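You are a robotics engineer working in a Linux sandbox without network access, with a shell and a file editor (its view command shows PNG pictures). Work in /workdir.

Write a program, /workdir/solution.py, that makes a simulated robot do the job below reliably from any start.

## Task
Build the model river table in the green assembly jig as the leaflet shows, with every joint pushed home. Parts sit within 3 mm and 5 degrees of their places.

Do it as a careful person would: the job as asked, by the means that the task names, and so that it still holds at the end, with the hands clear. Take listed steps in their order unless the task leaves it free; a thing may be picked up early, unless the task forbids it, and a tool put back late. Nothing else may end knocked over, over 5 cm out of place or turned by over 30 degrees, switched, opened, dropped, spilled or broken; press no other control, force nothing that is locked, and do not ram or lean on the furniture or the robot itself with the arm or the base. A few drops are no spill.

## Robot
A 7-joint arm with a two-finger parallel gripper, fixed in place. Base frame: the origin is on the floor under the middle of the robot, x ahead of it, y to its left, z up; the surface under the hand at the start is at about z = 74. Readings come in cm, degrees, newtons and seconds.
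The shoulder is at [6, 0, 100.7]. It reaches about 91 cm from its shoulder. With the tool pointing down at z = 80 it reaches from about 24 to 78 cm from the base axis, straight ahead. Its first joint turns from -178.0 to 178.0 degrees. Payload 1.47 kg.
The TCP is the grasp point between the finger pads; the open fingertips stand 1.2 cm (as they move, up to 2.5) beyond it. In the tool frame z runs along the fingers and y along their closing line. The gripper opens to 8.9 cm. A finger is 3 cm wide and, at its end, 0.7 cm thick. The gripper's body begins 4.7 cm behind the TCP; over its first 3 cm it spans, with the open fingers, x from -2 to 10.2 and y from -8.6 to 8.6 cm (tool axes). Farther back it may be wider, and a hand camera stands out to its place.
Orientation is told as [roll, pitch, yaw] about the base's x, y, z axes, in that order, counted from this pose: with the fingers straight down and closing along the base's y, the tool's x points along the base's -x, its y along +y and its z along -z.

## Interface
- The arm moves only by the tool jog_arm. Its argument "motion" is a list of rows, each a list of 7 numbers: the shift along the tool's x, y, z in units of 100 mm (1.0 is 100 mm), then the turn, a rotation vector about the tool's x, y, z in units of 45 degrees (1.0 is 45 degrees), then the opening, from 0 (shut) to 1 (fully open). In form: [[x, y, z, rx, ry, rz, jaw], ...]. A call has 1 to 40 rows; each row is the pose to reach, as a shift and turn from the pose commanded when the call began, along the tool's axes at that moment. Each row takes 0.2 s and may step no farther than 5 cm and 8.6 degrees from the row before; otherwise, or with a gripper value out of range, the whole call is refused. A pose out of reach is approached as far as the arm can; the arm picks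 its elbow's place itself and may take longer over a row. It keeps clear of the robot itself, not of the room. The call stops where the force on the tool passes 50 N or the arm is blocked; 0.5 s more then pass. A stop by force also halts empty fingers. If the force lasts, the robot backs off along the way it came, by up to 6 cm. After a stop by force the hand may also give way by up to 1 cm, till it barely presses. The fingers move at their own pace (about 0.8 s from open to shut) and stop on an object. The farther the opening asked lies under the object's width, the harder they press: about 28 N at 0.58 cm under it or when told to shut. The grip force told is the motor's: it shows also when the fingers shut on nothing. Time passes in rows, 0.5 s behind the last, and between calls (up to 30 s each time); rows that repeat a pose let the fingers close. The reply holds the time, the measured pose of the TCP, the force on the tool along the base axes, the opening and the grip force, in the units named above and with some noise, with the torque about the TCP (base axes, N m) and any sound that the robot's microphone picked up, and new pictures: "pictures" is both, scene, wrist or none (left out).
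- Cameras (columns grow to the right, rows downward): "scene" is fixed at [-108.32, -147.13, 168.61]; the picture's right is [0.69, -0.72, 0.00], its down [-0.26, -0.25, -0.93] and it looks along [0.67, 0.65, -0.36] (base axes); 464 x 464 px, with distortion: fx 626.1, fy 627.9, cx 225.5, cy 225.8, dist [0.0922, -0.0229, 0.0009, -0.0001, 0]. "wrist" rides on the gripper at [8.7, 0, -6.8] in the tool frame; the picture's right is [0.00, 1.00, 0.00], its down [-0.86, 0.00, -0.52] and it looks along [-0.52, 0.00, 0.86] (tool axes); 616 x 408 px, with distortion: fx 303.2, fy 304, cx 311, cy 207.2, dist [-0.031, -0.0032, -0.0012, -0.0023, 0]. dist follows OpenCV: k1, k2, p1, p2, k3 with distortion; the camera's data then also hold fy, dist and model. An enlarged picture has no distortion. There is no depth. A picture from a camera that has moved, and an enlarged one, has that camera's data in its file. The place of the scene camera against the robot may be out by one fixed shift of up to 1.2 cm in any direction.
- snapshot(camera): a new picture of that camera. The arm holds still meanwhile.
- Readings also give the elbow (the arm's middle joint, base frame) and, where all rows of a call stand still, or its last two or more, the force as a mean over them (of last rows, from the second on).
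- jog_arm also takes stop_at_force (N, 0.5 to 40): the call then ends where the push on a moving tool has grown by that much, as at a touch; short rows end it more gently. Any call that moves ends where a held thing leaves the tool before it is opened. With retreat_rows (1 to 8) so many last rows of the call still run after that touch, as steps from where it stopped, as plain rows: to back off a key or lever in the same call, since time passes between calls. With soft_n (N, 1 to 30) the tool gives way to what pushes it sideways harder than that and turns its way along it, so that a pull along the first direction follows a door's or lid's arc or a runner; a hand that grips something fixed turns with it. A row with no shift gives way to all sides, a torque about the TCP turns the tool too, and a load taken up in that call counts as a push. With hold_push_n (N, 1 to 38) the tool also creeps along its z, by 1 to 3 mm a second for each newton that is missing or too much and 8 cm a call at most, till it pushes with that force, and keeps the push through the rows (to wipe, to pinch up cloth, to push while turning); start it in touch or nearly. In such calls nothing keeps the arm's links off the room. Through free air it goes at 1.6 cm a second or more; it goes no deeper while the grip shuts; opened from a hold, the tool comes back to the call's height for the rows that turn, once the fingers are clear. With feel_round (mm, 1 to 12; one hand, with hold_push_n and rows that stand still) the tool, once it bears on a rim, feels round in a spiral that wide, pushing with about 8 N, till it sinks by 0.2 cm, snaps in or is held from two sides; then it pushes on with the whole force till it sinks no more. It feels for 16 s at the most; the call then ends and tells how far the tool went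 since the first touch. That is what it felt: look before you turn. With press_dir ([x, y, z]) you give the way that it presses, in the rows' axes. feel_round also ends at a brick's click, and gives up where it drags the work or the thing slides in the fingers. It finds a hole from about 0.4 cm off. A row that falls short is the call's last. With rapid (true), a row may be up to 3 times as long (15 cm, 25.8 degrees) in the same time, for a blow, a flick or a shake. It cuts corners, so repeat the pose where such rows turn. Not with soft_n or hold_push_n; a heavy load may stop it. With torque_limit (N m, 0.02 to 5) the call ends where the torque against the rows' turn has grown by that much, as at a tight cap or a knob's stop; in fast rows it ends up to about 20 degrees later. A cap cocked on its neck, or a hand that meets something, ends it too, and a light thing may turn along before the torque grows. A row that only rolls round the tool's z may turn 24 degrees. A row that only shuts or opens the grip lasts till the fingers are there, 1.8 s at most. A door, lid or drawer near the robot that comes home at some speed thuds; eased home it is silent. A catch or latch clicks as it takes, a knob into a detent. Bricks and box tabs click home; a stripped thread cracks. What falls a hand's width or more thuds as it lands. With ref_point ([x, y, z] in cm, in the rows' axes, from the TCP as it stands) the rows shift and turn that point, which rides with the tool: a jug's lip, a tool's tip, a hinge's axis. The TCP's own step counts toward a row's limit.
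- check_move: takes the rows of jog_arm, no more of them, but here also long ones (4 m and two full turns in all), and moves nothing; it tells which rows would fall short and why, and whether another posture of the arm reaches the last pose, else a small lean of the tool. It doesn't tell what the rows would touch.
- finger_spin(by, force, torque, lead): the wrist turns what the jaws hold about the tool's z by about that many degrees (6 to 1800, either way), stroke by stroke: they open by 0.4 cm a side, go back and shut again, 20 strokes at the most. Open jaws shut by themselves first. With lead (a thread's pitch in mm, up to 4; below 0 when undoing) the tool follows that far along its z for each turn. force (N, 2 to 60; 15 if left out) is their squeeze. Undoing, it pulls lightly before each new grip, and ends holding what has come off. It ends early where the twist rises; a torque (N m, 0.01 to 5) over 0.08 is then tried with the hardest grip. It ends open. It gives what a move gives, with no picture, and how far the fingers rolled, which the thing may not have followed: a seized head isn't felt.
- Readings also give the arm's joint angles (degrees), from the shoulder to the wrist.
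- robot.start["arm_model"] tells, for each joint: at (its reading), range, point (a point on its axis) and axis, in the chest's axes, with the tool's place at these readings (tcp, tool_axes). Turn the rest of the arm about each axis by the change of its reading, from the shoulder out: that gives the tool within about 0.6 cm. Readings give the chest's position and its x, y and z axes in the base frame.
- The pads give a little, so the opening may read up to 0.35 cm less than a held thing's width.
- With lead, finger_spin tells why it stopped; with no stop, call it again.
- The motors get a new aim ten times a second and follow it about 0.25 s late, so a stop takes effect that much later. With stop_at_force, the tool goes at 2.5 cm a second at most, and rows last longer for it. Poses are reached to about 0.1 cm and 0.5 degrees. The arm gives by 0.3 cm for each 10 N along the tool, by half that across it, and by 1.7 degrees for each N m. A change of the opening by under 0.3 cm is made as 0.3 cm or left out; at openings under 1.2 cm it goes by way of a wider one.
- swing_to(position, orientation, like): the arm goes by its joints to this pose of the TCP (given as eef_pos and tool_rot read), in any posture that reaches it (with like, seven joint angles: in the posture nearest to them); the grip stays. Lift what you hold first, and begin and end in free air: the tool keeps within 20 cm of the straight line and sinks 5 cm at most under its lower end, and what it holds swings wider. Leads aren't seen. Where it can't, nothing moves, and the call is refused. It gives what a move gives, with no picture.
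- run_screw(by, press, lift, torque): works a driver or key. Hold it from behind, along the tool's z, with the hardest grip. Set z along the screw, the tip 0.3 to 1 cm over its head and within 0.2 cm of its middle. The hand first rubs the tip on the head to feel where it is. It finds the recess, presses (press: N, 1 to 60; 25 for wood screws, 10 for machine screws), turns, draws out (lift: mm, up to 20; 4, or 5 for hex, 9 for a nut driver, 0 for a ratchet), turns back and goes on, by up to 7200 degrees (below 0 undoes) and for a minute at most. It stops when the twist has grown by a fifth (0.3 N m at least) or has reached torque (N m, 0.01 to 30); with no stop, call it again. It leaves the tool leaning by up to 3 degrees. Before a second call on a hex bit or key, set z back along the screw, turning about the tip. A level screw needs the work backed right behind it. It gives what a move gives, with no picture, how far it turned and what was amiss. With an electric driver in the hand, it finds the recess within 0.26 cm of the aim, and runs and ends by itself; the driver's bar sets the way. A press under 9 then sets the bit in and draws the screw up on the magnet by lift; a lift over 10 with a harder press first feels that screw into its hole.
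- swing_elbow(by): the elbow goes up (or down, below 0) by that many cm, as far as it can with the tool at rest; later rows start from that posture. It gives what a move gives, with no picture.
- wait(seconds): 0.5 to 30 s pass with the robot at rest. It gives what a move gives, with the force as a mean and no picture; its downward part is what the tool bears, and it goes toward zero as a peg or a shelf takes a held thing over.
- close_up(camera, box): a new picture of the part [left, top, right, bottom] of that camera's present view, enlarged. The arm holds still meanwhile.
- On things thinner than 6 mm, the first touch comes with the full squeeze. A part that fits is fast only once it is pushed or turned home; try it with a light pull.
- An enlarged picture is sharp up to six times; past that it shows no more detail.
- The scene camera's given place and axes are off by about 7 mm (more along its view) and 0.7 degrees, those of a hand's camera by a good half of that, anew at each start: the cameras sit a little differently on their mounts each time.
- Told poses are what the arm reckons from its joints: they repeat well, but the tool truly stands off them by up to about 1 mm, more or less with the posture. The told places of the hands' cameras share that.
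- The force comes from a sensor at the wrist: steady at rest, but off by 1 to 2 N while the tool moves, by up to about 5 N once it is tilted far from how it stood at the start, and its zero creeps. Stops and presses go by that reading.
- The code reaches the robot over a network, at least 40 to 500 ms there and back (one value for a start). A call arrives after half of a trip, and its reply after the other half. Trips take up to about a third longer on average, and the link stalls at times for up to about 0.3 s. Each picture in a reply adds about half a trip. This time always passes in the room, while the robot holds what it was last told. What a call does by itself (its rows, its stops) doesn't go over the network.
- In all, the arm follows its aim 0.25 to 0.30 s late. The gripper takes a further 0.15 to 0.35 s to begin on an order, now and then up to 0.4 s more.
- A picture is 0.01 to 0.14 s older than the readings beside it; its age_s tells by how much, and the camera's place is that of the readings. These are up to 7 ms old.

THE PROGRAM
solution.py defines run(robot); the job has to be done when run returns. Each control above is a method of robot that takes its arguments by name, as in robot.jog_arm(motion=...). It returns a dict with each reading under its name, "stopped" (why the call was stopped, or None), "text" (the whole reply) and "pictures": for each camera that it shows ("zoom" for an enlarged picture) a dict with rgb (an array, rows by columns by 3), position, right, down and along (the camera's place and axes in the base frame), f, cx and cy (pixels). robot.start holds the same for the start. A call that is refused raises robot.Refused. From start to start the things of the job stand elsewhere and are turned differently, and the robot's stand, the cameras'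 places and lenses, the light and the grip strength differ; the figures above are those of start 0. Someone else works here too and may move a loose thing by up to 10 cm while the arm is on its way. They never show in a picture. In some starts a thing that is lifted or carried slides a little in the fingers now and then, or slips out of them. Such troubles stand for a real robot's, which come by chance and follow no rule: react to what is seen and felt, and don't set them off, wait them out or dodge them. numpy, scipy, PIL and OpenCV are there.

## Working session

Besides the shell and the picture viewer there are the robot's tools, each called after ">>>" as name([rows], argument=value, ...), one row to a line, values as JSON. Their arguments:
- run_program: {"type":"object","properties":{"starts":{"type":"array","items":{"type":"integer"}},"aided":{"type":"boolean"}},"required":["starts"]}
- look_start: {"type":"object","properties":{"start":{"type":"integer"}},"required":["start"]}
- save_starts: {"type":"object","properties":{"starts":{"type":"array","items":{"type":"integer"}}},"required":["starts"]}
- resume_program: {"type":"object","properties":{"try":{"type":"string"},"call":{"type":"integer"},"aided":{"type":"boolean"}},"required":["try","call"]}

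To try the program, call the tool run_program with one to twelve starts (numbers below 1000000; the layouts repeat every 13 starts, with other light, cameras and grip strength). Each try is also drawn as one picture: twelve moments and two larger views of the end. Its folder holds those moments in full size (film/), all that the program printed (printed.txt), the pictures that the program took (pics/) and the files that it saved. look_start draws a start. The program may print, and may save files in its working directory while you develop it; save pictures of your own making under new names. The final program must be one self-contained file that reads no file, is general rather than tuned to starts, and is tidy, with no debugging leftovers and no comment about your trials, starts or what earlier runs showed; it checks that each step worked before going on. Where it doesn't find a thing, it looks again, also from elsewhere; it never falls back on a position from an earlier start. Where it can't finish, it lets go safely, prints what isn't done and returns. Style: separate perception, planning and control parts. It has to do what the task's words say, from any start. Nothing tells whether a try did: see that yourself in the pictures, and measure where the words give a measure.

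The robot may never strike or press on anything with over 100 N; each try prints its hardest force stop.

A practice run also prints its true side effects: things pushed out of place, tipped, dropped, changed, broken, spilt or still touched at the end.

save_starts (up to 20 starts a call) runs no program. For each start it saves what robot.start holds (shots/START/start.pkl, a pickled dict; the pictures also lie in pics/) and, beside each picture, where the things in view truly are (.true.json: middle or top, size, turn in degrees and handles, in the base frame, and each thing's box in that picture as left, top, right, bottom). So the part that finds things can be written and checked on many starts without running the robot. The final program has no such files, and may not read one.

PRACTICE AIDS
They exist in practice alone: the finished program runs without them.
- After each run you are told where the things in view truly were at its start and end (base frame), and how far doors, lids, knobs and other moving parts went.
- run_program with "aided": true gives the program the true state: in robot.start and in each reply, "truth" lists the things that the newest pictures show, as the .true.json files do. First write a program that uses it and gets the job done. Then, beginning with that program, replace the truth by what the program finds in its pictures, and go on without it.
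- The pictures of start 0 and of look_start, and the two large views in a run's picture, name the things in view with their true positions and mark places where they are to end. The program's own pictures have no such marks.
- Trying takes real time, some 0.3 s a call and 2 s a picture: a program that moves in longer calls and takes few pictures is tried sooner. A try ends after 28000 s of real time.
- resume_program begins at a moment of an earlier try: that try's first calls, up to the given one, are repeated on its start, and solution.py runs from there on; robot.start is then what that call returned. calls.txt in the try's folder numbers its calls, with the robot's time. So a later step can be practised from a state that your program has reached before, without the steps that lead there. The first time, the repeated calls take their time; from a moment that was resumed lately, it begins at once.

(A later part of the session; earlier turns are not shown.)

```bash
cd /workdir && cat src/30_locate.py src/40_kinematics.py
```

```text
# Leeways: how far a pose may be off along and about x, y and z; for a held part in the tool's axes.
ON_BENCH = (1.0, 1.0, 0.08, 0.1, 0.1, 6.0)
UNCALIBRATED = (1.0, 1.0, 0.3, 0.3, 0.3, 5.0)
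IN_SLOT = (0.5, 0.5, 0.05, 2.0, 2.0, 3.0)
IN_PLACE = (0.15, 0.15, 0.15, 1.5, 1.5, 1.5)
ASKEW = (0.5, 0.5, 0.5, 5.0, 5.0, 4.0)
FIRM_IN_HAND = (0.06, 0.06, 0.04, 0.3, 0.2, 1.0)
SUNK_IN_HAND = (0.06, 0.06, 0.6, 0.3, 0.2, 1.0)
LOOSE_IN_HAND = (0.5, 0.1, 0.5, 0.5, 5.0, 1.5)
ANYHOW = (0.7, 0.7, 0.7, 12.0, 12.0, 12.0)


@dataclass(eq=False)
class Thing:
    kind: Kind
    pose: np.ndarray
    step: "Step" = None         # once it is fitted: its step of the leaflet,
    seat: np.ndarray = None     # and the pose that the leaflet gives it
    lost: bool = False          # it has left the pose and has to be looked for
    moves: int = 0              # how often it has been put somewhere else on the bench
    misses: tuple = ()          # the fingertips' poses at which the hand failed to take it

    @property
    def boxes(self):
        return self.kind.shape.boxes.at(self.pose)

    @property
    def middle(self):
        return carry(self.pose, self.kind.shape.centre)


def occluding(others, thing):
    """The shapes and poses of those near enough to hide some of the thing."""
    return [(other.kind.shape, other.pose) for other in others if other is not thing and other.boxes.gap_to(thing.boxes, 12) < 12]


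def refit(thing, shots, others, leeway, reach, about=None, guess=None):
    """Fits a thing first in the wide pictures, then in the enlarged ones."""
    shape, occluders, guess = thing.kind.shape, occluding(others, thing), thing.pose if guess is None else guess
    wide, enlarged = ([shot for shot in shots if shot.enlarged is which] for which in (False, True))
    rough = fit_pose(shape, guess, wide, leeway, reach, occluders, about)
    fine = fit_pose(shape, guess, enlarged, leeway, 0.2, occluders, about, rough.pose)
    return fine if fine.seen > 0.3 * rough.seen else rough


def clearly_better(fit, other):
    return other.support < 0.8 * fit.support or other.weakest < 0.65 * fit.weakest or (fit.sound and not other.sound)


def fit_held(thing, tool, shots, others):
    """A held part's pose: where it was in the fingers, unless the pictures show that it has sunk or swung."""
    about = invert(thing.pose) @ tool
    best = refit(thing, shots, others, FIRM_IN_HAND, 0.2, about)
    for leeway, reach in ((SUNK_IN_HAND, 0.8), (LOOSE_IN_HAND, 0.2), (LOOSE_IN_HAND, 0.6)):
        fit = refit(thing, shots, others, leeway, reach, about, best.pose)
        best = fit if clearly_better(fit, best) else best
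    if best.support < 0.55 or not best.sound:
        guesses = [tool @ shift(z=sunk) @ turn(y=swung) @ invert(about) for sunk in (0, 0.7, 1.4) for swung in (0, -5, 5, -11, 11, -20, 20)]
        fit = max((refit(thing, shots, others, LOOSE_IN_HAND, 0.6, about, guess) for guess in guesses), key=lambda fit: fit.support)
        best = fit if clearly_better(fit, best) else best
    return best


def fit_in_place(thing, shots, others):
    """A fitted part's pose: where it was left, unless the pictures show it higher up or askew."""
    best = refit(thing, shots, others, IN_PLACE, 0.5)
    if best.support > 0.75:
        return best
    guesses = [shift(z=height) @ thing.seat for height in np.arange(0, thing.step.entry + 0.5, 0.6)]
    fit = best_first([refit(thing, shots, others, ASKEW, 0.7, guess=guess) for guess in guesses])[0]
    return fit if clearly_better(fit, best) and fit.support * fit.seen > 0.8 * best.support * best.seen else best


def on_bench(kind, attitude, point):
    """The pose in which a thing has this attitude and rests on the bench with its middle over the point."""
    corners, middle = carry(attitude, kind.shape.vertices), carry(attitude, kind.shape.centre)
    return shift(*(point[:2] - middle[:2]), BENCH - corners[:, 2].min()) @ attitude


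def squared(kind, pose, distance, angle):
    """The pose flat on the bench that lies within this distance and angle of the given one, or None."""
    up = max(-kind.shape.bases @ pose[:3, :3].T, key=lambda normal: normal[2])
    tilt, middle = np.degrees(np.arccos(min(1.0, up[2]))), carry(pose, kind.shape.centre)
    flat = on_bench(kind, turn(*unit(np.cross(up, (0, 0, 1))) * tilt) @ pose, middle)
    return flat if tilt < angle and abs(carry(flat, kind.shape.centre)[2] - middle[2]) < distance else None


def fit_flat(thing, pose, shots, others, reach):
    """Fits a thing that rests on the bench, on the same face as in the pose."""
    return refit(thing, shots, others, ON_BENCH, reach, invert(pose) @ shift(*carry(pose, thing.kind.shape.centre)), pose)


def fit_loose(thing, shots, others):
    """A loose thing's pose, near the one it was last seen in."""
    flat = squared(thing.kind, thing.pose, 0.45, max(2.5, 40 / thing.kind.shape.size.max()))
    if flat is not None:
        best = fit_flat(thing, flat, shots, others, 0.9)
    else:
        best = refit(thing, shots, others, IN_SLOT if thing.kind in (LEG, WEDGE) and thing.pose[2, 2] > 0.99 else IN_PLACE, 0.9)
    if best.sound and best.support > 0.7:
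        return best
    fit = refit(thing, shots, others, ASKEW, 0.9)
    return fit if clearly_better(fit, best) else best


def alike(kind, first, second, distance, angle):
    middle = shift(*kind.shape.centre)
    return any(np.less(difference(first @ middle, second @ turn(z=half) @ middle), (distance, angle)).all() for half in (0, 180)[:1 + kind.symmetric])


def fit_anyhow(thing, poses, places, shots, others):
    """Fits of a part from the poses, and from each of the different good places as it is and laid flat; the best first."""
    kind, flats, askew = thing.kind, [], []
    for score, pose in places:
        if score > 0.7 * places[0][0]:
            for guesses, guess in ((flats, squared(kind, pose, 1.0, 40)), (askew, pose)):
                if guess is not None and not any(alike(kind, guess, other, 1.0, 18) for other in guesses):
                    guesses.append(guess)
    fits = [fit_loose(Thing(kind, pose), shots, others) for pose in poses]
    fits += [fit_flat(Thing(kind, guess), guess, shots, others, 0.9) for guess in flats[:8]]
    fits += [refit(Thing(kind, guess), shots, others, ANYHOW, 0.9) for guess in askew[:20]]
    return best_first([fit for fit in fits if carry(fit.pose, kind.shape.vertices)[:, 2].min() > BENCH - 0.3])


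def best_first(fits):
    """Fits by their support; one that hides most of the part behind other things proves little."""
    most = max((fit.seen for fit in fits), default=0.0)
    return sorted(fits, key=lambda fit: -fit.support * min(fit.seen, 0.4 * most))


def identify(plan, wanted, known, calibrated):
    """Finds up to the wanted number of each kind on the bench, apart from the known things."""
    leeway, least, candidates = (ON_BENCH, 0.52, []) if calibrated else (UNCALIBRATED, 0.3, [])
    for kind, count in wanted.items():
        for score, pose in plan.matches(kind, known, 3 * count + 6 * (kind.material == "cherry")):
            shots = nearest_shots(plan.shots, pose[:3, 3], 3)
            fit = max((fit_pose(kind.shape, guess, shots, leeway, 0.9) for guess in turned_about(kind, pose)), key=lambda fit: fit.support)
            level = shift(*fit.pose[:2, 3], pose[2, 3]) @ turn(z=heading(fit.pose[:3, 0]))
            candidates.append((score * fit.support, fit, Thing(kind, level)))
    found = []
    for merit, fit, thing in sorted(candidates, key=lambda candidate: -candidate[0]):
        missing = wanted[thing.kind] - sum(other.kind is thing.kind for other in found)
        free = all(thing.boxes.gap_to(other.boxes) > -0.7 for other in known + found)
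        if merit > 0.15 and fit.support > least and missing and free:
            log("identified", thing.kind.name, thing.middle, merit, fit.support, fit.weakest)
            found.append(thing)
    return found


def turned_about(kind, pose):
    """The pose and, for a thing whose ends differ, the one with the ends swapped."""
    middle = shift(*kind.shape.centre)
    return [pose] if kind.symmetric else [pose, pose @ middle @ turn(z=180) @ invert(middle)]


def find_leaflet(plan, jig):
    """The leaflet stands behind the jig; its lower edge is where white paper meets the bench."""
    layer = plan.layer("paper", BENCH)
    half, best = int(26 / plan.CELL), (0.0, None)
    behind = carry(invert(jig), np.dstack([plan.grid, np.zeros(layer.shape)]))
    allowed = (behind[..., 1] > 6) & (behind[..., 1] < 35) & (np.abs(behind[..., 0]) < 30)
    for angle in heading(jig[:3, 0]) + np.arange(-30, 31, 2):
        def patch(*corners):
            mask = plan.outline([carry(turn(z=angle), box_corners(*corners))], half)
            return mask / mask.sum()
        kernel = (patch((-21, 0, 0), (21, 1.5, 0)) - 0.8 * patch((-21, -2, 0), (21, -0.3, 0))
                  - 0.1 * (patch((-24, 0, 0), (-21.5, 1.5, 0)) + patch((21.5, 0, 0), (24, 1.5, 0))))
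        score = cv2.filter2D(layer, -1, kernel) * allowed
        cell = np.unravel_index(score.argmax(), score.shape)
        if score[cell] > best[0]:
            best = (score[cell], shift(*plan.grid[cell], BENCH) @ turn(z=angle))
    return [Thing(LEAFLET, best[1])] if best[0] > 0.2 else []


def find_clutter(plan, things):
    """Small boxes over whatever is neither bare bench nor one of the things."""
    grid = plan.grid[::4, ::4]
    points = np.c_[grid.reshape(-1, 2), np.full(grid[..., 0].size, BENCH)]
    known = Boxes.joined(thing.boxes for thing in things).grown(1.0)
    bare, looks = np.zeros(len(points)), np.zeros(len(points))
    for shot in plan.shots:
        seen = shot.sees(points)
        seen[seen] = ~known.hide(shot.eye, points[seen])
        bare[seen] += sample(likeness(shot, "bench", plan.tint), shot.project(points[seen])[0])
        looks[seen] += 1
    odd = ndimage.binary_opening((bare < 0.3 * looks).reshape(grid.shape[:2]), np.ones((2, 2)))
    return Boxes.spanning([[point - (0.6, 0.6, 0), point + (0.6, 0.6, 2)] for point in points[odd.ravel()]])


HOLDER_SLOTS = [(LEG, -7.5, 90), (LEG, -2.5, 90), (WEDGE, 2.8, 0), (WEDGE, 7.2, 0)]


def slotted(holder):
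    return [Thing(kind, holder.pose @ shift(x, 0, 0.8) @ turn(z=angle)) for kind, x, angle in HOLDER_SLOTS]


def holder_contents(shots, holder, tint):
    """The legs and wedges that stand in the slotted block; the red wedges tell its two ends apart."""
    def redness(pose):
        tops = carry(pose, [(x, 0, z) for kind, x, _ in HOLDER_SLOTS if kind is WEDGE for z in (3.0, 4.0, 5.0)])
        return sum(sample(likeness(shot, "padauk", tint), shot.project(tops)[0][None]).sum()
                   for shot in nearest_shots(shots, holder.middle, 3))
    holder.pose = max(holder.pose, holder.pose @ turn(z=180), key=redness)
    return slotted(holder)


def screw_cross(shot, expected, tint):
    """The pixel at the middle of the cross in the screw head near the expected point, or None."""
    pixel, depth = shot.project(expected)
    radius = 0.35 * shot.focal[0] / depth
    colours = shot.colours()
    metal = ndimage.binary_fill_holes(colours[..., 0] - tint[0] > -0.05)
    labels, _ = ndimage.label(ndimage.binary_opening(metal, iterations=max(1, int(0.15 * radius))))
    areas = np.bincount(labels.ravel()) / (np.pi * radius ** 2)
    heads = [labels == label for label in np.nonzero((areas > 0.4) & (areas < 1.8))[0] if label]
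    heads = [head for head in heads if np.linalg.norm(ndimage.center_of_mass(head)[::-1] - pixel) < 4 * radius]
    if len(heads) != 1:
        return None
    brush = cv2.getStructuringElement(cv2.MORPH_ELLIPSE, (int(0.6 * radius) | 1,) * 2)
    grooves = cv2.morphologyEx(colours[..., 2], cv2.MORPH_BLACKHAT, brush)
    grooves *= ndimage.binary_erosion(heads[0], iterations=max(1, int(0.15 * radius)))
    if grooves.max() < 0.3:
        return None
    return np.array(ndimage.center_of_mass(np.clip((grooves / grooves.max() - 0.3) / 0.3, 0, 1))[::-1])


def calibrate(views, jig):
    """The error of the camera's mount and the jig's pose; each view is a list of (shot, screw, pixel) sightings.

    The told pose of each view is allowed a small error of its own.
    """
    def misses(unknowns):
        mount_error, screws = pose_of(unknowns[0]), carry(jig @ pose_of(unknowns[1]), JIG_SCREWS)
        errors = []
        for view, slip in zip(views, unknowns[2:]):
            for shot, screw, pixel in view:
                local = carry(invert(shot.tool @ pose_of(slip) @ invert(shot.tool) @ shot.told @ mount_error), screws[screw])
                errors.append(local[:2] - local[2] * (pixel - shot.middle) / shot.focal)
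        return np.array(errors)
    leeway = np.array([(0.4,) * 6, (2, 2, 0.15, 0.1, 0.1, 5)] + [(0.025, 0.025, 0.025, 0.03, 0.03, 0.03)] * len(views))
    scaled = np.zeros(leeway.size)
    for scale in (20, 3):
        scaled = least_squares(lambda x: np.r_[misses(x.reshape(-1, 6) * leeway).ravel() / 0.007, x], scaled, loss="cauchy", f_scale=scale).x
    unknowns = scaled.reshape(-1, 6) * leeway
    log("slips", unknowns[2:].std(0) * 10)
    return pose_of(unknowns[0]), jig @ pose_of(unknowns[1]), np.linalg.norm(misses(unknowns), axis=1)


# ======================================================================================
# Planning
# ======================================================================================

class Kinematics:
    """The arm's joints, with the elbow kept straight above the line to the hand."""
    STRAIGHTEST_ELBOW = 36

    def __init__(self, start):
        model = start["arm_model"]
        chest = make_pose(start["chest position"], np.transpose(start["chest axes"]))
        self.reference, self.limits = np.array(model["at"]), np.array(model["range"])
        self.points, self.axes = carry(chest, model["point"]), unit(np.array(model["axis"]) @ chest[:3, :3].T)
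        self.tool = chest @ make_pose(model["tcp"], np.transpose(model["tool_axes"]))
        self.shoulder = self.points[1]
        self.wrist = carry(invert(self.tool), self.points[5])
        self.stretch = np.linalg.norm(np.diff(self.points[[1, 3, 5]], axis=0), axis=1).sum()

    def forward(self, joints):
        """The tool's pose, and a point on and the direction of each joint's axis."""
        rotation, offset, points, axes = np.eye(3), np.zeros(3), [], []
        for point, axis, angle in zip(self.points, self.axes, np.radians(joints - self.reference)):
            points.append(rotation @ point + offset)
            axes.append(rotation @ axis)
            rotation = rotation @ cv2.Rodrigues(axis * angle)[0]
            offset = points[-1] - rotation @ point
        return make_pose(offset, rotation) @ self.tool, np.array(points), np.array(axes)

    def polar(self, pose):
        """Distance from and direction about the shoulder's upright axis."""
        out = pose[:2, 3] - self.shoulder[:2]
        return np.linalg.norm(out), heading(out)

    def posture(self, pose):
        """Joint angles that reach the pose with room to spare at each joint, or None."""
        if np.linalg.norm(carry(pose, (0, 0, self.wrist[2])) - self.shoulder) > self.stretch + np.linalg.norm(self.wrist[:2]):
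            return None
        azimuth = self.polar(pose)[1]
        joints = np.array([azimuth, 10, 0, 100, 0, 70, wrap(azimuth + 90 - heading(-pose[:3, 1]))])
        for _ in range(40):
            reached, points, axes = self.forward(joints)
            error = np.r_[(pose[:3, 3] - reached[:3, 3]) / 30, cv2.Rodrigues(pose[:3, :3] @ reached[:3, :3].T)[0].ravel()]
            if np.linalg.norm(error) < 5e-4:
                joints[6] = wrap(joints[6])
                spare = np.array([5, 5, 5, 5, 5, 5, 15])
                inside = (joints > self.limits[:, 0] + spare) & (joints < self.limits[:, 1] - spare)
                return joints if inside.all() and joints[3] > self.STRAIGHTEST_ELBOW else None
            jacobian = np.r_[np.cross(axes, reached[:3, 3] - points).T / 30, axes.T]
            jacobian[:, 2] = 0
            step = jacobian.T @ np.linalg.solve(jacobian @ jacobian.T + 1e-4 * np.eye(6), error)
            joints = joints + np.degrees(step) * min(1, 0.4 / np.abs(step).max())
        return None

    def forearm(self, joints):
        _, points, axes = self.forward(joints)
        elbow, wrist = points[3], points[5]
        along = unit(wrist - elbow)
        side = unit(np.cross(along, np.cross(axes[3], along)))
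        return Boxes((elbow + wrist) / 2, np.c_[along, side, np.cross(along, side)],
                     (np.linalg.norm(wrist - elbow) / 2 + 5, 6.5, 6))
```

```bash
cd /workdir && cat src/45_plan.py
```

```text
@dataclass(frozen=True, eq=False)
class Step:
    """One part's place in the jig's frame: x to the right, y away from the robot."""
    kind: Kind
    seat: np.ndarray
    support: Kind               # what it is joined to
    joints: list                # where, in its own frame
    pads: list                  # points of its top on which it can be pressed home
    entry: float                # the height over its seat at which it meets its support
    overtravel: float = 0.2     # how far it is sent past its seat, to push it home
    push: float = 8.0           # with this force at the most
    spread: float = 0.0         # how far outward it is drawn once it is down, to leave the wedges something to pull in


def leaflet_steps():
    def pair(kind, seat, *rest, **more):
        return [Step(kind, turn(z=half) @ seat, *rest, **more) for half in (0, 180)]

    def across(height):
        return shift(TRESTLE, 0, height) @ turn(z=90)

    def ends(x, z=0.0, y=0.0):
        return [(-x, y, z), (x, y, z)]
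    return (pair(FOOT, across(0.0), JIG, ends(6), ends(3.2, 2.6), 0.6)
            + [Step(RAIL, shift(z=0.5), FOOT, ends(TRESTLE, 0.7), ends(TRESTLE, 2.05), 2.1)]
            + pair(LEG, across(1.25), FOOT, ends(2.1, 1.35), ends(2.1, 11.38), 1.35, spread=0.22)
            + [Step(STRETCHER, shift(-0.01, 0, 5.55), LEG, ends(TRESTLE), ends(5.5, 2.2), 7.05, spread=0.07)]
            + pair(WEDGE, shift(10.6, 0, 4.75) @ turn(y=3.4), STRETCHER, ends(0.5), [(0, 0, 5.2)], 3.0, overtravel=-0.18, push=4.0)
            + pair(BEARER, across(11.1), LEG, ends(2.1), ends(2.1, 1.6), 1.5, spread=0.06)
            + pair(WALNUT, shift(0, DOWEL, 12.7), BEARER, ends(TRESTLE), ends(TRESTLE, 1.6, -2.4), 1.6, overtravel=0.05, push=4.0)
            + [Step(RIVER, shift(z=12.7), WALNUT, ends(10, y=2.5) + ends(10, y=-2.5), ends(TRESTLE, 1.6), 1.6, overtravel=0.0)])


class World:
    """What is known of the things on the bench."""
    lean = 0.0                  # of the trestle about the jig's x; one walnut half alone tips it in its feet

    def __init__(self):
        self.steps = leaflet_steps()
        self.things = []
        self.jig = None
        self.room = Boxes.spanning([[(-200, -200, 0), (200, 200, BENCH - 0.15)]])
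        self.clutter = Boxes.spanning([])
        self.area = None        # the outline within which the bench is known to be
        self.back = None        # how far behind the jig's middle it is known to go on

    def parts(self):
        return [thing for thing in self.things if any(step.kind is thing.kind for step in self.steps)]

    def loose(self, kind):
        return [thing for thing in self.things if thing.kind is kind and thing.seat is None]

    def fitted(self, *kinds):
        """The fitted parts, or those of these kinds, in the leaflet's order."""
        return [thing for step in self.steps for thing in self.things if thing.step is step and thing.kind in (kinds or [thing.kind])]

    def open_steps(self):
        return [step for step in self.steps if all(thing.step is not step for thing in self.things)]

    def others(self, *left_out):
        return [thing for thing in self.things if thing not in left_out and not thing.lost]

    def obstacles(self, *left_out):
        return Boxes.joined([self.room] + [thing.boxes.grown(0.5 * (thing.kind is LEAFLET)) for thing in self.others(*left_out)])

    def without(self, things):
        world = copy.copy(self)
        world.things = [thing for thing in self.things if thing not in things]
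        return world

    def next_step(self):
        """The leaflet's next step; of the legs, the farther goes in first, so that none is carried over the other."""
        steps = self.open_steps()
        legs = [step for step in steps if step.kind is LEG and steps[0].kind is LEG]
        return max(legs, key=lambda step: np.linalg.norm(self.seats(step)[0][:3, 3] - self.loose(LEG)[0].middle), default=steps[0])

    def last_step(self, kind):
        return [step for step in self.open_steps() if step.kind is kind][-1]

    def before_fitting(self, thing):
        """The world as it will be if this part is the last of its kind to be fitted."""
        world, steps = self.without([]), self.open_steps()
        for step in steps[:steps.index(self.last_step(thing.kind))]:
            part, seat = next(other for other in world.loose(step.kind) if other is not thing), self.seats(step)[0]
            world.things[world.things.index(part)] = Thing(step.kind, seat, step, seat)
        return world

    def put(self, thing, pose):
        """A lost thing has been found; what stood in the slotted block has gone along with it."""
        if thing.kind is HOLDER:
            pose = min(pose, pose @ turn(z=180), key=lambda end: difference(thing.pose, end)[1])
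            for part in self.loose(LEG) + self.loose(WEDGE):
                if part.boxes.gap_to(thing.boxes) < -0.5:
                    part.pose, part.lost = pose @ invert(thing.pose) @ part.pose, False
        thing.pose, thing.lost = pose, False

    def loosen(self, thing):
        """A fitted part has left its seat: it is loose again, and so are the parts that went on after it."""
        fitted = self.fitted()
        for other in fitted[fitted.index(thing):]:
            if other is thing or other.kind is not thing.kind:
                other.step = other.seat = None

    def find_seated(self):
        """A loose part that already sits in the seat of a step that is due, with that step and seat."""
        steps = self.open_steps()
        for step in (step for step in steps if step.kind is steps[0].kind):
            for thing, seat in itertools.product(self.loose(step.kind), self.seats(step)):
                if is_home(Thing(thing.kind, thing.pose, step, seat)):
                    return thing, step, seat
        return None

    def blocking(self, step):
        """The loose parts that lie where the step's part is to go."""
        seated = step.kind.shape.boxes.at(self.seats(step)[0])
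        return [thing for thing in self.parts() if thing.seat is None and thing.boxes.gap_to(seated) < 0]

    def likely_poses(self, thing):
        """Where a lost thing was last, and the empty slots and seats into which it may have dropped."""
        poses = [thing.pose] + [self.seats(step)[0] for step in self.open_steps() if step.kind is thing.kind]
        poses += [part.pose for holder in self.loose(HOLDER) for part in slotted(holder) if part.kind is thing.kind]
        return [pose for pose in poses if not any(other.kind is thing.kind and alike(thing.kind, pose, other.pose, 1.0, 18) for other in self.others(thing))]

    def set_bounds(self):
        """The bench is there between the things; behind the last of them may be a wall."""
        corners = np.concatenate([thing.boxes.corners() for thing in self.others()])
        self.area = ConvexHull(corners[:, :2]).equations
        self.back = carry(invert(self.jig.pose), corners)[:, 1].max() + 2
        self.room = Boxes.joined([self.room, Boxes.spanning([[(-200, self.back, -1), (200, self.back + 50, 150)]]).at(self.jig.pose)])

    def on_bench(self, points, margin=0.0):
        return (points[..., :2] @ self.area[:, :2].T + self.area[:, 2] < margin).all(-1)

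    def worth_searching(self, points):
        """Where a lost thing may be: not far from the others, before the wall, and high up only near the jig."""
        local = carry(invert(self.jig.pose), points)
        high = (local[..., 2] > 11) & (np.linalg.norm(local[..., :2], axis=-1) > 20)
        return self.on_bench(points, 11) & (local[..., 1] < self.back) & ~high

    def frame(self, step):
        """The jig's frame, tipped with the trestle if the step's part goes along with that."""
        pivot = shift(0, -np.sign(self.lean), 1)
        return self.jig.pose @ pivot @ turn(x=0 if step.kind in (FOOT, RAIL) else self.lean) @ invert(pivot)

    def set_lean(self, lean):
        frames = [(thing, self.frame(thing.step)) for thing in self.fitted()]
        self.lean = lean
        for thing, before in frames:
            change = self.frame(thing.step) @ invert(before)
            thing.pose, thing.seat = change @ thing.pose, change @ thing.seat

    def seats(self, step):
        """The poses in which the step's part sits right."""
        return [self.frame(step) @ step.seat @ turn(z=half) for half in (0, 180)[:1 + step.kind.symmetric]]

    def displaced(self, kind, points):
        """Where these points of the drawing are, on the nearest fitted things of that kind."""
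        fitted = [thing for thing in self.things if thing.kind is kind and thing.seat is not None]
        nearest = [min(fitted, key=lambda thing: np.linalg.norm(thing.middle - point)) for point in points]
        return np.array([carry(thing.pose @ invert(thing.seat), point) for thing, point in zip(nearest, points)])

    def outward(self, step):
        """The direction from the jig's middle to the end at which the step's part goes."""
        return self.jig.pose[:3, 0] * np.sign(step.seat[0, 3])

    def target(self, step, seat, height=0.0):
        """The pose this high over the seat, shifted and turned on the level to suit where the supports are."""
        lift = shift(*self.frame(step)[:3, 2] * height)
        drawn = carry(lift @ self.frame(step) @ step.seat, step.joints)
        actual = self.displaced(step.support, drawn)
        if step.kind is WEDGE:
            actual += np.outer((self.displaced(LEG, drawn) - actual) @ self.outward(step), self.outward(step))
        a, b = (points[:, :2] - points[:, :2].mean(0) for points in (drawn, actual))
        angle = heading([(a * b).sum(), (a[:, 0] * b[:, 1] - a[:, 1] * b[:, 0]).sum()])
        return shift(*actual.mean(0)[:2]) @ turn(z=angle) @ shift(*-drawn.mean(0)[:2]) @ lift @ seat

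    def way_in(self, step, seat, lowest):
        """The part's poses from over its joint down to the height `lowest`."""
        return [self.target(step, seat, height) for height in (step.entry + 1.0, step.entry + 0.35, lowest)]


def misfit(thing):
    """How far a fitted part is from its seat: at its middle, in height at its worst joint, and in angle."""
    joints = carry(thing.pose, thing.step.joints) - carry(thing.seat, thing.step.joints)
    return (np.linalg.norm(thing.middle - carry(thing.seat, thing.kind.shape.centre)), joints[:, 2].max(),
            difference(thing.seat, thing.pose)[1])


def is_home(thing):
    """Whether a part is all the way down in its joint; the joint then holds it sideways more closely than the pictures measure."""
    distance, height, angle = misfit(thing)
    return distance < 0.55 and height < 0.25 and angle < 5


def shows_home(fit, thing):
    return fit.sound and is_home(Thing(thing.kind, fit.pose, thing.step, thing.seat))


def stands_proud(thing):
    """Whether a fitted part is in its joint, but not all the way down."""
    _, height, angle = misfit(thing)
    return 0.15 < height < thing.step.entry - 0.2 and angle < 12


def is_missing(fit):
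    """Whether the pictures had a good view of a part's place and did not show it there."""
    return fit.seen > 8 and fit.support < 0.35


class Grip(NamedTuple):
    cost: float
    tool: np.ndarray                    # the tool's pose in the part's frame
    width: float
    settling: np.ndarray = np.eye(4)    # how the part moves, in its own frame, as the fingers shut

    @property
    def shut(self):
        """The tool's pose in the part's frame once the part has settled."""
        return invert(self.settling) @ self.tool


def pinch(x, y, tip, width, yaw, lean=0.0):
    """The tool's pose with the fingers about (x, y), their lowest corner at the height `tip`."""
    raised = tip + 1.55 * abs(np.sin(np.radians(lean)))
    return shift(x, y, raised) @ turn(z=yaw) @ turn(y=lean) @ FINGERS_DOWN @ shift(z=-fingertip(width))


def bite(kind, tool, width):
    """How far a part reaches in between the pads, on the side where that is less; the tool's pose is in its frame."""
    points = carry(invert(tool), kind.shape.points)
    points = points[np.abs(points[:, 0]) < 1.5]
    return fingertip(width) - max(points[side * points[:, 1] > width / 2 - 0.5, 2].min(initial=9) for side in (-1, 1))


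def walnut_span(x):
    """The middle and the width of a walnut half between the fingers at x."""
    width = 2.2 + DOWEL - 0.05 - RIVER_BANK(x + np.linspace(-1.5, 1.5, 7)).min()
    return 2.2 - width / 2, width


LEANS = (0, -8, 8, -15, 15, -22, 22)


def grips(kind):
    """The ways to hold a part for fitting it, the best first. At yaw 0 the camera is towards -x."""
    found = []

    def add(places, tips, width, yaws, leans=(0,), y=0.0, cost=0):
        for (i, x), (j, tip), yaw, lean in itertools.product(enumerate(places), enumerate(tips), yaws, leans):
            along = x * np.sign(np.cos(np.radians(yaw))) if kind.symmetric else x
            found.append(Grip(cost + i + j + abs(lean) / 5, pinch(along, y, tip, width, yaw, lean), width))
    if kind is FOOT:
        add((0, -2, 2), (0.4, 1.1), 2.6, (0, 180), LEANS)
    elif kind is RAIL:
        add((-3.5, -2, 0, 2, 3.5), (0.5, 1.05), 1.6, (0, 180))
    elif kind is LEG:
        add((0,), (7.1, 8.0), 1.2, (0, 180), LEANS)
        add((0,), (9.98,), 5.6, (90, 270), (0, -8, 8, -14, 14), cost=8)
    elif kind is STRETCHER:
        add((-2.5, 0, 2.5), (0.6, 1.05), 2.4, (0, 180))
    elif kind is WEDGE:
        add((-1.05, 1.05), (3.6,), 0.7, (0, 180), (0, -8, 8, -15, 15))
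    elif kind is BEARER:
        add((0, -2, 2), (0.25, 0.6), 2.6, (0, 180), LEANS)
    elif kind is WALNUT:
        for x, cost in ((2.8, 0), (-6.0, 2)):
            middle, width = walnut_span(x)
            add((x,), (0.25, 0.6), width, (180, 0), LEANS, y=middle, cost=cost)
    elif kind is RIVER:
        add((0,), (0.7, 1.03), 4.26, (11, 191))
    return sorted(found, key=lambda grip: grip.cost)


def release_height(step, tool, width):
    """How far over its seat a part has to be let go, because the fingers can't follow it."""
    return 1.75 - (tool[2, 3] - fingertip(width)) if step.kind is RIVER else 0.0


class Handle(NamedTuple):
    """A box between two opposite faces of a part; the frame's y runs across them."""
    frame: np.ndarray
    size: tuple


def handles(kind):
    def bar(places, width, height, y=0.0):
        frames = [shift(x, y, height / 2) for x in places]
        return [handle for frame in frames for handle in (Handle(frame, (1.6, width, height)), Handle(frame @ turn(x=90), (1.6, height, width)))]
    if kind is FOOT:
        return bar((-2.2, 2.2), 2.6, 2.6) + [Handle(shift(x, 0, height / 2), (1.6, 2.6, height)) for x, height in ((0, 2.6), (-4.4, 2.2), (4.4, 2.2))]
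    if kind is RAIL:
        return bar((0, -3.5, 3.5, -6.5, 6.5), 1.6, 2.05)
    if kind is STRETCHER:
        return bar((0, -3.5, 3.5, -7, 7), 2.4, 2.2)
    if kind is BEARER:
        return bar((0, -2.5, 2.5), 2.6, 1.6) + [Handle(shift(x, 0, 0.8), (1.6, 2.6, 1.6)) for x in (-5, 5)]
    if kind is WALNUT:
        return [handle for x in (2.8, -6, 6) for handle in bar((x,), walnut_span(x)[1], 1.6, walnut_span(x)[0])]
< truncated lines 299-424 >
...al, gap, obstacles, load=None, step=3.0):
        """A route to the goal from overhead, at the last along the fingers if need be; or None."""
        for pose in (backed(goal, distance) for distance in (0, 5, 10)):
            if self.is_clear(goal, pose, gap, obstacles, load) and (arch := self.arch(self.overhead(goal), pose, gap, obstacles, load, step)):
                return [self.overhead(goal)] + arch[0], arch[1] + between(pose, goal, 1.0)
        return None

    def route(self, start, goal, gap, obstacles, load=None, step=3.0):
        """Poses from the start to over the goal, and poses down to the goal; or None."""
        if direct := self.arch(start, goal, gap, obstacles, load, step):
            return direct
        forth = self.way_down(goal, gap, obstacles, load, step)
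        back = forth and self.way_down(start, gap, obstacles, load, step)
        over = back and self.arch(back[0][0], forth[0][0], gap, obstacles, load, step)
        return over and ((back[0] + back[1])[::-1] + over[0] + over[1] + forth[0], forth[1])

    def arch(self, start, goal, gap, obstacles, load, step):
        """A route straight up, across as low as there is room for, and straight down."""
        lowest, underneath = min(start[2, 3], goal[2, 3]), Boxes.joined([obstacles, self.LOW_THINGS])
        for rise, inward in itertools.product((0, 2, 4, 7, 10, 14, 19, 25, 32, 40), (0, 8, 18)):
            first, second = (self.raised(pose, lowest + rise, inward) for pose in (start, goal))
            if first is None or second is None:
                continue
            across = self.sweep(first[1], second[1], step)
            if (all(self.room(pose, gap, underneath, load, joints) >= 1.5 for pose, joints in across[::-1])
                    and self.is_clear(start, first[0], gap, obstacles, load) and self.is_clear(goal, second[0], gap, obstacles, load)):
                return (between(start, first[0], step) + [pose for pose, _ in across[1:-1]] + [second[0]],
                        between(second[0], goal, step))
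        return None

    def sweep(self, first, second, step):
        """Poses and joints on the even way between two postures, no step longer than asked."""
        count = int(np.abs(second - first).max() / 7) + 2
        while True:
            postures = np.linspace(first, second, count)
            poses = [self.kinematics.forward(joints)[0] for joints in postures]
            longest = np.max([np.divide(difference(a, b), (step, 7.5)) for a, b in zip(poses, poses[1:])])
            if longest <= 1:
                return list(zip(poses, postures))
            count = int(count * longest) + 1

    def viewpoint(self, point, distance, pitch, facing):
        """A view pose with room, looking as nearly as can be along the heading `facing`; or None."""
        obstacles = self.world.obstacles()
        for farther, offset in itertools.product((1, 1.3), (0, 20, -20, 45, -45, 70, -70)):
            pose = view_pose(point, distance * farther, facing + offset, pitch)
            if self.room(pose, FULL_GAP, obstacles) > 1.5:
                return pose
        return None

    def best_views(self, thing, count):
        """View poses from different sides, from which most of a part's edges can be seen."""
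        shape, obstacles, views = thing.kind.shape, self.world.obstacles(), []
        points, occluders = carry(thing.pose, shape.points[::3]), [(shape, thing.pose)] + occluding(self.world.others(), thing)
        for facing, pitch in itertools.product(range(0, 360, 20), (5, -12, -27, -42)):
            poses = (view_pose(thing.middle, distance + 0.4 * shape.size.max(), facing, pitch) for distance in (15, 21))
            pose = next((pose for pose in poses if self.room(pose, FULL_GAP, obstacles) > 1.5), None)
            if pose is not None:
                views.append((in_sight((pose @ CAMERA_MOUNT)[:3, 3], points, occluders).sum(), facing, pose))
        chosen = {}
        for _, facing, pose in sorted(views, key=lambda view: -view[0]):
            if len(chosen) < count and all(abs(wrap(facing - other)) > 55 for other in chosen):
                chosen[facing] = pose
        return list(chosen.values())

    def views_round(self, point, count):
        """View poses from well apart round a point, as steep as the reach allows; in the order in which the wrist turns."""
        obstacles, azimuth, chosen = self.world.obstacles(), self.kinematics.polar(shift(*point))[1], []
        for distance, pitch, facing in itertools.product((35, 25, 48), (22, -5, -20, -33), range(90, 450, 15)):
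            pose = view_pose(point, distance, azimuth + facing, pitch)
            apart = [difference(pose @ CAMERA_MOUNT, other @ CAMERA_MOUNT)[0] > distance / 2 - 1 for other in chosen]
            if len(chosen) < count and all(apart) and self.room(pose, FULL_GAP, obstacles) > 1.5:
                chosen.append(pose)
        return sorted(chosen, key=lambda pose: self.kinematics.posture(pose)[6])

    def can_fetch(self, thing, grip, opening, obstacles):
        """Whether the hand can come down to this grip, and then lift the part and carry it off."""
        tool, load = thing.pose @ grip.tool, thing.kind.shape.boxes.at(invert(grip.shut))
        lifted = shift(z=2.0) @ tool
        return (self.is_clear(tool, lifted, grip.width, obstacles, load) and self.way_down(lifted, grip.width, obstacles, load)
                and self.way_down(backed(tool, 4), opening, Boxes.joined([obstacles, thing.boxes])))

    def choose_grip(self, thing, step):
        """A grip, its opening, and the seat, that leave room both where the part lies and where it goes."""
        obstacles = self.world.obstacles(thing)
        for grip in grips(thing.kind):
            tool = thing.pose @ grip.tool
            opening = tool[2, 2] < -0.6 and not has_failed(thing, grip) and self.opening(tool, grip.width, obstacles, (0.8, 0.5, 0.25))
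            seats = [seat for seat in self.world.seats(step) if opening and self.can_fit(step, seat, grip.tool, grip.width, obstacles)]
            if seats and self.can_fetch(thing, grip, opening, obstacles):
                return grip, opening, min(seats, key=lambda seat: abs(self.kinematics.posture(seat @ grip.tool)[6]))
        return None

    def can_fit(self, step, seat, tool, width, obstacles, margin=0.08):
        """Whether a part can be taken down to just over its seat and let go, with the tool at this pose in the part's frame."""
        last = shift(z=release_height(step, tool, width) + 0.2) @ seat @ tool
        return (self.opening(last, width, obstacles, (0.3,), margin) is not None
                and self.room(shift(z=step.entry + 2) @ seat @ tool, width, obstacles) > margin)

    def choose_clasp(self, thing, choices=None):
        """A grip and its opening by which a part can be lifted and taken away."""
        shape, obstacles = thing.kind.shape, self.world.obstacles(thing)
        neighbours = Boxes.joined(other.boxes for other in self.world.others(thing))
        least, floor = min(0.3, thing.boxes.gap_to(neighbours) - 0.01), min(BENCH, carry(thing.pose, shape.vertices)[:, 2].min())
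        dead_ends = []
        for grip in clasps(thing) if choices is None else choices:
            tool, hand, load = thing.pose @ grip.tool, hand_boxes(grip.width), shape.boxes.at(invert(grip.shut))
            rest = on_bench(thing.kind, rests(thing.kind, grip.shut)[0][1], thing.middle)
            if (has_failed(thing, grip) or min(lowest_point(hand.at(tool)) - floor, lowest_point(hand.at(rest @ grip.shut)) - BENCH) < 0.2
                    or hand.at(tool).gap_to(obstacles) < 0.2 or hand_boxes(grip.width + 0.6).gap_to(load) < 0.03
                    or load.at(tool).gap_to(neighbours) < least or bite(thing.kind, grip.shut, grip.width) < 0.35
                    or self.room(tool, grip.width, obstacles) < 0.2):
                continue
            free = [gap for gap in np.arange(grip.width, FULL_GAP, 0.2) if hand_boxes(gap).at(tool).gap_to(thing.boxes) > 0.05]
            opening = free and self.opening(tool, free[0], obstacles, (0.6, 0.3))
            if opening and all(difference(tool, other)[1] > 9 for other in dead_ends):
                if self.can_fetch(thing, grip, opening, obstacles):
                    return grip, opening
                dead_ends.append(tool)
        return None

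    def can_take(self, thing):
        return bool(self.choose_grip(thing, self.world.last_step(thing.kind)) or self.choose_clasp(thing))

    def within(self, world):
        return Planner(self.kinematics, world)

    def hemmed_in(self):
        """A part beside the jig that can be moved now, but could not be taken for its step once the table has grown."""
        world = self.world
        for thing in world.parts():
            if thing.seat is None and thing.moves < 2 and thing.boxes.gap_to(world.jig.boxes, 10) < 10:
                later = self.within(world.before_fitting(thing))
                if not later.choose_grip(thing, world.last_step(thing.kind)) and self.choose_clasp(thing):
                    return thing
        return None

    def in_the_way(self, thing):
        """A loose part that can be moved and that, alone or with others nearer, keeps the hand from this one."""
        near = sorted((other for other in self.world.parts() if other.seat is None and other is not thing),
                      key=lambda other: other.boxes.gap_to(thing.boxes, 30))[:5]
        for count in range(1, len(near) + 1):
            if self.within(self.world.without(near[:count])).can_take(thing):
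                return next((other for other in near[:count][::-1] if self.choose_clasp(other)), None)
        return None

    def free_spots(self, thing, attitude, away_from):
        """Poses on the bench with room all round for a part in this attitude; the nearest first."""
        world, shoulder = self.world, self.kinematics.shoulder[:2]
        around = Boxes.joined([world.clutter] + [other.boxes for other in world.others(thing)] + [other.boxes.grown(20) for other in away_from])
        grid = np.array(list(itertools.product(np.arange(-65, 66, 2.5), repeat=2))) + shoulder
        radii = np.linalg.norm(grid - shoulder, axis=1)
        grid = grid[world.on_bench(grid) & (radii > 30) & (radii < 64)]
        grid = grid[np.argsort(np.linalg.norm(grid - thing.middle[:2], axis=1))]
        change = thing.pose @ invert(attitude)
        nearest = heading([change[0, 0] + change[1, 1], change[1, 0] - change[0, 1]])
        tall = np.ptp(carry(attitude, thing.kind.shape.vertices)[:, 2]) > 4
        for margin, point in itertools.product((10, 6, 3, 1.5)[0 if tall else 2:], grid):
            if Boxes.spanning([[(*point, BENCH), (*point, BENCH + 1)]]).gap_to(around, margin) >= margin:
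                for angle in (0, 30, -30, 60, -60, 90, -90, 135, -135, 180):
                    pose = on_bench(thing.kind, turn(z=nearest + angle) @ attitude, point)
                    boxes = thing.kind.shape.boxes.at(pose)
                    if world.on_bench(boxes.corners()).all() and boxes.gap_to(around, margin) >= margin:
                        yield pose

    def choose_spot(self, thing, hold, width, away_from=()):
        """A free place for the held part, where it can be taken for its step, or else be tipped further towards upright."""
        kind, world, held = thing.kind, self.world, Grip(0, invert(hold), width)
        obstacles = world.obstacles(thing)
        now, later = self.within(world.without([thing])), self.within(world.before_fitting(thing).without([thing]))
        for tips, attitude in rests(kind, held.tool):
            lying = Thing(kind, on_bench(kind, attitude, thing.middle))
            if lowest_point(hand_boxes(width).at(lying.pose @ held.tool)) < BENCH + 0.1:
                continue
            onward = [grip for grip in clasps(lying, askew=False) if rests(kind, grip.shut)[0][0] < tips]
            for placed in (Thing(kind, pose) for pose in self.free_spots(thing, attitude, away_from)):
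                opening = self.opening(placed.pose @ held.tool, width, obstacles, (0.9,))
                if (opening and (now.choose_clasp(placed, onward) if tips else later.choose_grip(placed, world.last_step(kind)))
                        and self.can_fetch(placed, held, opening, obstacles)):
                    return placed.pose
        return None

    def ways_out(self, thing):
        """Level shifts that give a loose part clearly more room and meet nothing on the way; the best first."""
        neighbours, found = Boxes.joined(other.boxes for other in self.world.others(thing)), []
        now = thing.boxes.gap_to(neighbours, 4)
        for angle in range(0, 360, 6):
            for length in range(1, 31):
                way = shift(*turn(z=angle)[:3, 0] * length)
                boxes = thing.boxes.at(way)
                room = boxes.gap_to(neighbours, 4)
                if room < min(now - 0.15, 0.2):
                    break
                if room > max(now, 0) + 0.7 and self.world.on_bench(boxes.corners(), 2).all():
                    found.append((room - 0.08 * length, way))
        return [way for _, way in sorted(found, key=lambda entry: -entry[0])]

    def choose_drag(self, thing):
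        """The pose in which the shut fingers touch the top of a loose part, and the shift that draws it clear; or None."""
        obstacles, tops = self.world.obstacles(thing), []
        for handle in handles(thing.kind):
            over = (thing.pose @ handle.frame)[:3, 3] + (0, 0, 40)
            tops.append(over - (0, 0, thing.boxes.first_hit(over, np.array([[0, 0, -1.0]]))[0]))
        tops = sorted((top for top in tops if top[2] > BENCH), key=lambda top: np.linalg.norm((top - thing.middle)[:2]))
        tools = [shift(*top) @ pinch(0, 0, 0, 0, yaw, lean) for lean in (0, -15, 15, -30, 30) for top in tops[:4] for yaw in range(0, 360, 30)]
        tools = [tool for tool in tools if self.room(tool, 0, obstacles) > 0.2]
        for way, tool in itertools.product(self.ways_out(thing)[:40], tools):
            if (all(self.room(pose, 0, obstacles) > 0.2 for pose in between(tool, way @ tool, 1.5)[::-1])
                    and all(self.way_down(shift(z=1.5) @ end, 0, obstacles) for end in (tool, way @ tool))):
                return tool, way
        return None

    def choose_press(self, thing, point):
        """The pose in which the shut fingers touch a fitted part at this point of its top; or None."""
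        obstacles, base = self.world.obstacles(thing), heading(thing.pose[:3, 0])
        for offset, lean, yaw in itertools.product((0, -0.6, 0.6, -1.2, 1.2, -1.7, 1.7), (0, -6, 6), (0, 180, 90, 270)):
            tool = shift(*point) @ turn(z=base + yaw) @ pinch(offset, 0, 0, 0, 0, lean)
            if all(self.room(shift(z=height) @ tool, 0, obstacles) > 0.03 for height in (0.1, 1.5, 3, 5)):
                return tool
        return None
```

```bash
cd /workdir && sed -n 228,365p src/45_plan.py
```

```text
def bite(kind, tool, width):
    """How far a part reaches in between the pads, on the side where that is less; the tool's pose is in its frame."""
    points = carry(invert(tool), kind.shape.points)
    points = points[np.abs(points[:, 0]) < 1.5]
    return fingertip(width) - max(points[side * points[:, 1] > width / 2 - 0.5, 2].min(initial=9) for side in (-1, 1))


def walnut_span(x):
    """The middle and the width of a walnut half between the fingers at x."""
    width = 2.2 + DOWEL - 0.05 - RIVER_BANK(x + np.linspace(-1.5, 1.5, 7)).min()
    return 2.2 - width / 2, width


LEANS = (0, -8, 8, -15, 15, -22, 22)


def grips(kind):
    """The ways to hold a part for fitting it, the best first. At yaw 0 the camera is towards -x."""
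    found = []

    def add(places, tips, width, yaws, leans=(0,), y=0.0, cost=0):
        for (i, x), (j, tip), yaw, lean in itertools.product(enumerate(places), enumerate(tips), yaws, leans):
            along = x * np.sign(np.cos(np.radians(yaw))) if kind.symmetric else x
            found.append(Grip(cost + i + j + abs(lean) / 5, pinch(along, y, tip, width, yaw, lean), width))
    if kind is FOOT:
        add((0, -2, 2), (0.4, 1.1), 2.6, (0, 180), LEANS)
    elif kind is RAIL:
        add((-3.5, -2, 0, 2, 3.5), (0.5, 1.05), 1.6, (0, 180))
    elif kind is LEG:
        add((0,), (7.1, 8.0), 1.2, (0, 180), LEANS)
        add((0,), (9.98,), 5.6, (90, 270), (0, -8, 8, -14, 14), cost=8)
    elif kind is STRETCHER:
        add((-2.5, 0, 2.5), (0.6, 1.05), 2.4, (0, 180))
    elif kind is WEDGE:
        add((-1.05, 1.05), (3.6,), 0.7, (0, 180), (0, -8, 8, -15, 15))
    elif kind is BEARER:
        add((0, -2, 2), (0.25, 0.6), 2.6, (0, 180), LEANS)
    elif kind is WALNUT:
        for x, cost in ((2.8, 0), (-6.0, 2)):
            middle, width = walnut_span(x)
            add((x,), (0.25, 0.6), width, (180, 0), LEANS, y=middle, cost=cost)
    elif kind is RIVER:
        add((0,), (0.7, 1.03), 4.26, (11, 191))
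    return sorted(found, key=lambda grip: grip.cost)


def release_height(step, tool, width):
    """How far over its seat a part has to be let go, because the fingers can't follow it."""
    return 1.75 - (tool[2, 3] - fingertip(width)) if step.kind is RIVER else 0.0


class Handle(NamedTuple):
    """A box between two opposite faces of a part; the frame's y runs across them."""
    frame: np.ndarray
    size: tuple


def handles(kind):
    def bar(places, width, height, y=0.0):
        frames = [shift(x, y, height / 2) for x in places]
        return [handle for frame in frames for handle in (Handle(frame, (1.6, width, height)), Handle(frame @ turn(x=90), (1.6, height, width)))]
    if kind is FOOT:
        return bar((-2.2, 2.2), 2.6, 2.6) + [Handle(shift(x, 0, height / 2), (1.6, 2.6, height)) for x, height in ((0, 2.6), (-4.4, 2.2), (4.4, 2.2))]
    if kind is RAIL:
        return bar((0, -3.5, 3.5, -6.5, 6.5), 1.6, 2.05)
    if kind is STRETCHER:
        return bar((0, -3.5, 3.5, -7, 7), 2.4, 2.2)
    if kind is BEARER:
        return bar((0, -2.5, 2.5), 2.6, 1.6) + [Handle(shift(x, 0, 0.8), (1.6, 2.6, 1.6)) for x in (-5, 5)]
    if kind is WALNUT:
        return [handle for x in (2.8, -6, 6) for handle in bar((x,), walnut_span(x)[1], 1.6, walnut_span(x)[0])]
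    if kind is RIVER:
        return [Handle(turn(z=11) @ frame, size) for frame, size in bar((0,), 4.26, 1.6)]
    if kind is LEG:
        return ([Handle(shift(z=z) @ turn(z=90), (1.2, 5.6, 1.55)) for z in (10.6, 3.6, 2.0)]
                + [Handle(shift(x, 0, z) @ turn(z=90), (1.2, 1.4, 1.55)) for x in (-2.1, 2.1) for z in (10.6, 11.5, -0.3)]
                + [Handle(shift(x, 0, 8.8), (2.4, 1.2, 2.0)) for x in (-3.1, 3.1)] + [Handle(shift(z=2.8), (5.6, 1.2, 3.0))])
    return ([Handle(shift(z=z) @ turn(z=90), (0.7, 1 + 0.135 * z, 1.6)) for z in (3.9, 2.6, 0.9)]
            + [Handle(shift(z=3.9), (1.52, 0.7, 2.6)), Handle(shift(z=2.6) @ turn(x=90), (1.0, 5.2, 0.7))])


# The attitudes in which a part stands on the bench, each with the number of times that it has to be
# taken and tipped over by a quarter turn to get it upright. A long part goes by way of standing on end.
LONG_RESTS = [(0, turn()), (1, turn(y=90)), (1, turn(y=-90)), (2, turn(x=90)), (2, turn(x=-90)), (2, turn(x=180))]
TALL_RESTS = {kind: [(0, turn()), (1, turn(x=90)), (1, turn(x=-90)), (1, turn(y=90 - taper)), (1, turn(y=taper - 90))]
              for kind, taper in ((LEG, 11.8), (WEDGE, 3.85))}


def rests(kind, tool):
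    """The rests in which a part can be set down, with the tool at this pose in its frame; the best first."""
    return [(tips, attitude) for tips, attitude in TALL_RESTS.get(kind, LONG_RESTS) if attitude[2] @ tool[:, 2] < -0.6]


def clasps_from_above(kind, pose, askew):
    """Grips on the handles of a part in this pose, with the hand leaning and, if allowed, turned and rolled askew."""
    back, centre = invert(pose), carry(pose, kind.shape.centre)
    skews, rolls = ((0, -12, 12, -24, 24, -36, 36), (0, -8, 8, -16, 16)) if askew else ((0,), (0,))
    for handle in handles(kind):
        frame, width = pose @ handle.frame, handle.size[1]
        middle, across = frame[:3, 3], frame[:3, 1]
        if abs(across[2]) > 0.6:
            continue
        top = middle[2] + np.abs(frame[2, :3]) @ (handle.size[0], 0, handle.size[2]) / 2
        lever = np.linalg.norm(np.cross(middle - centre, across))
        for half, skew, roll in itertools.product((0, 180), skews, rolls):
            square = turn(z=heading(across) - 90) @ turn(x=np.degrees(np.arcsin(across[2]))) @ turn(z=half)
            closing = turn(z=skew) @ square @ turn(x=roll)
            settling = back @ shift(*middle) @ closing @ invert(square) @ shift(*-middle) @ pose
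            tops = top + square[2, 1] * np.array([-width, width]) / 2
            for lean in (0, -12, 12, -22, 22, -32, 32, -42, 42, -48, 48, -52, 52):
                attitude = closing @ turn(y=lean)
                reached = rests(kind, back @ square @ turn(y=lean) @ FINGERS_DOWN)
                corners = carry(attitude, [[(x, y * width / 2, 0) for x in (-1.55, 1.55)] for y in (-1, 1)])
                contact = carry(attitude, (np.clip(lean / 20, -1, 1), 0, 0))
                tool = shift(*(middle - contact)[:2], (tops - corners[..., 2].min(1)).min()) @ attitude @ FINGERS_DOWN @ shift(z=-fingertip(width))
                for rank, depth in enumerate((1.9, 1.3, 0.98, 0.75, 0.48) if reached else ()):
                    cost = 30 * reached[0][0] + abs(lean) / 15 + abs(skew) / 10 + abs(roll) / 5 + lever / 3 + rank
                    yield Grip(cost, back @ shift(z=-depth) @ tool, width, settling)


def clasps(thing, askew=True):
    """Ways to take a part only to move it: first those that get it nearest to upright, and of them the least askew."""
    found = list(clasps_from_above(thing.kind, thing.pose, askew))
    if thing.pose[2, 2] < 0.5 and thing.kind not in TALL_RESTS:
        found += [grip for grip in clasps_from_above(thing.kind, np.eye(4), False) if thing.pose[2] @ grip.tool[:, 2] < -0.6]
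    return sorted(found, key=lambda grip: grip.cost)


def has_failed(thing, grip):
    """Whether the fingers have already missed the part at much the same place, shutting the same way."""
    tip = thing.pose @ grip.tool @ shift(z=fingertip(grip.width))
    return any(np.linalg.norm(tip[:2, 3] - miss[:2, 3]) < 1.5 and tip[2, 3] > miss[2, 3] - 0.25 and abs(tip[:3, 1] @ miss[:3, 1]) > 0.9
               for miss in thing.misses)


def lowest_point(boxes):
    return (boxes.centres[:, 2] - (np.abs(boxes.axes[:, 2]) * boxes.halves).sum(1)).min()
```

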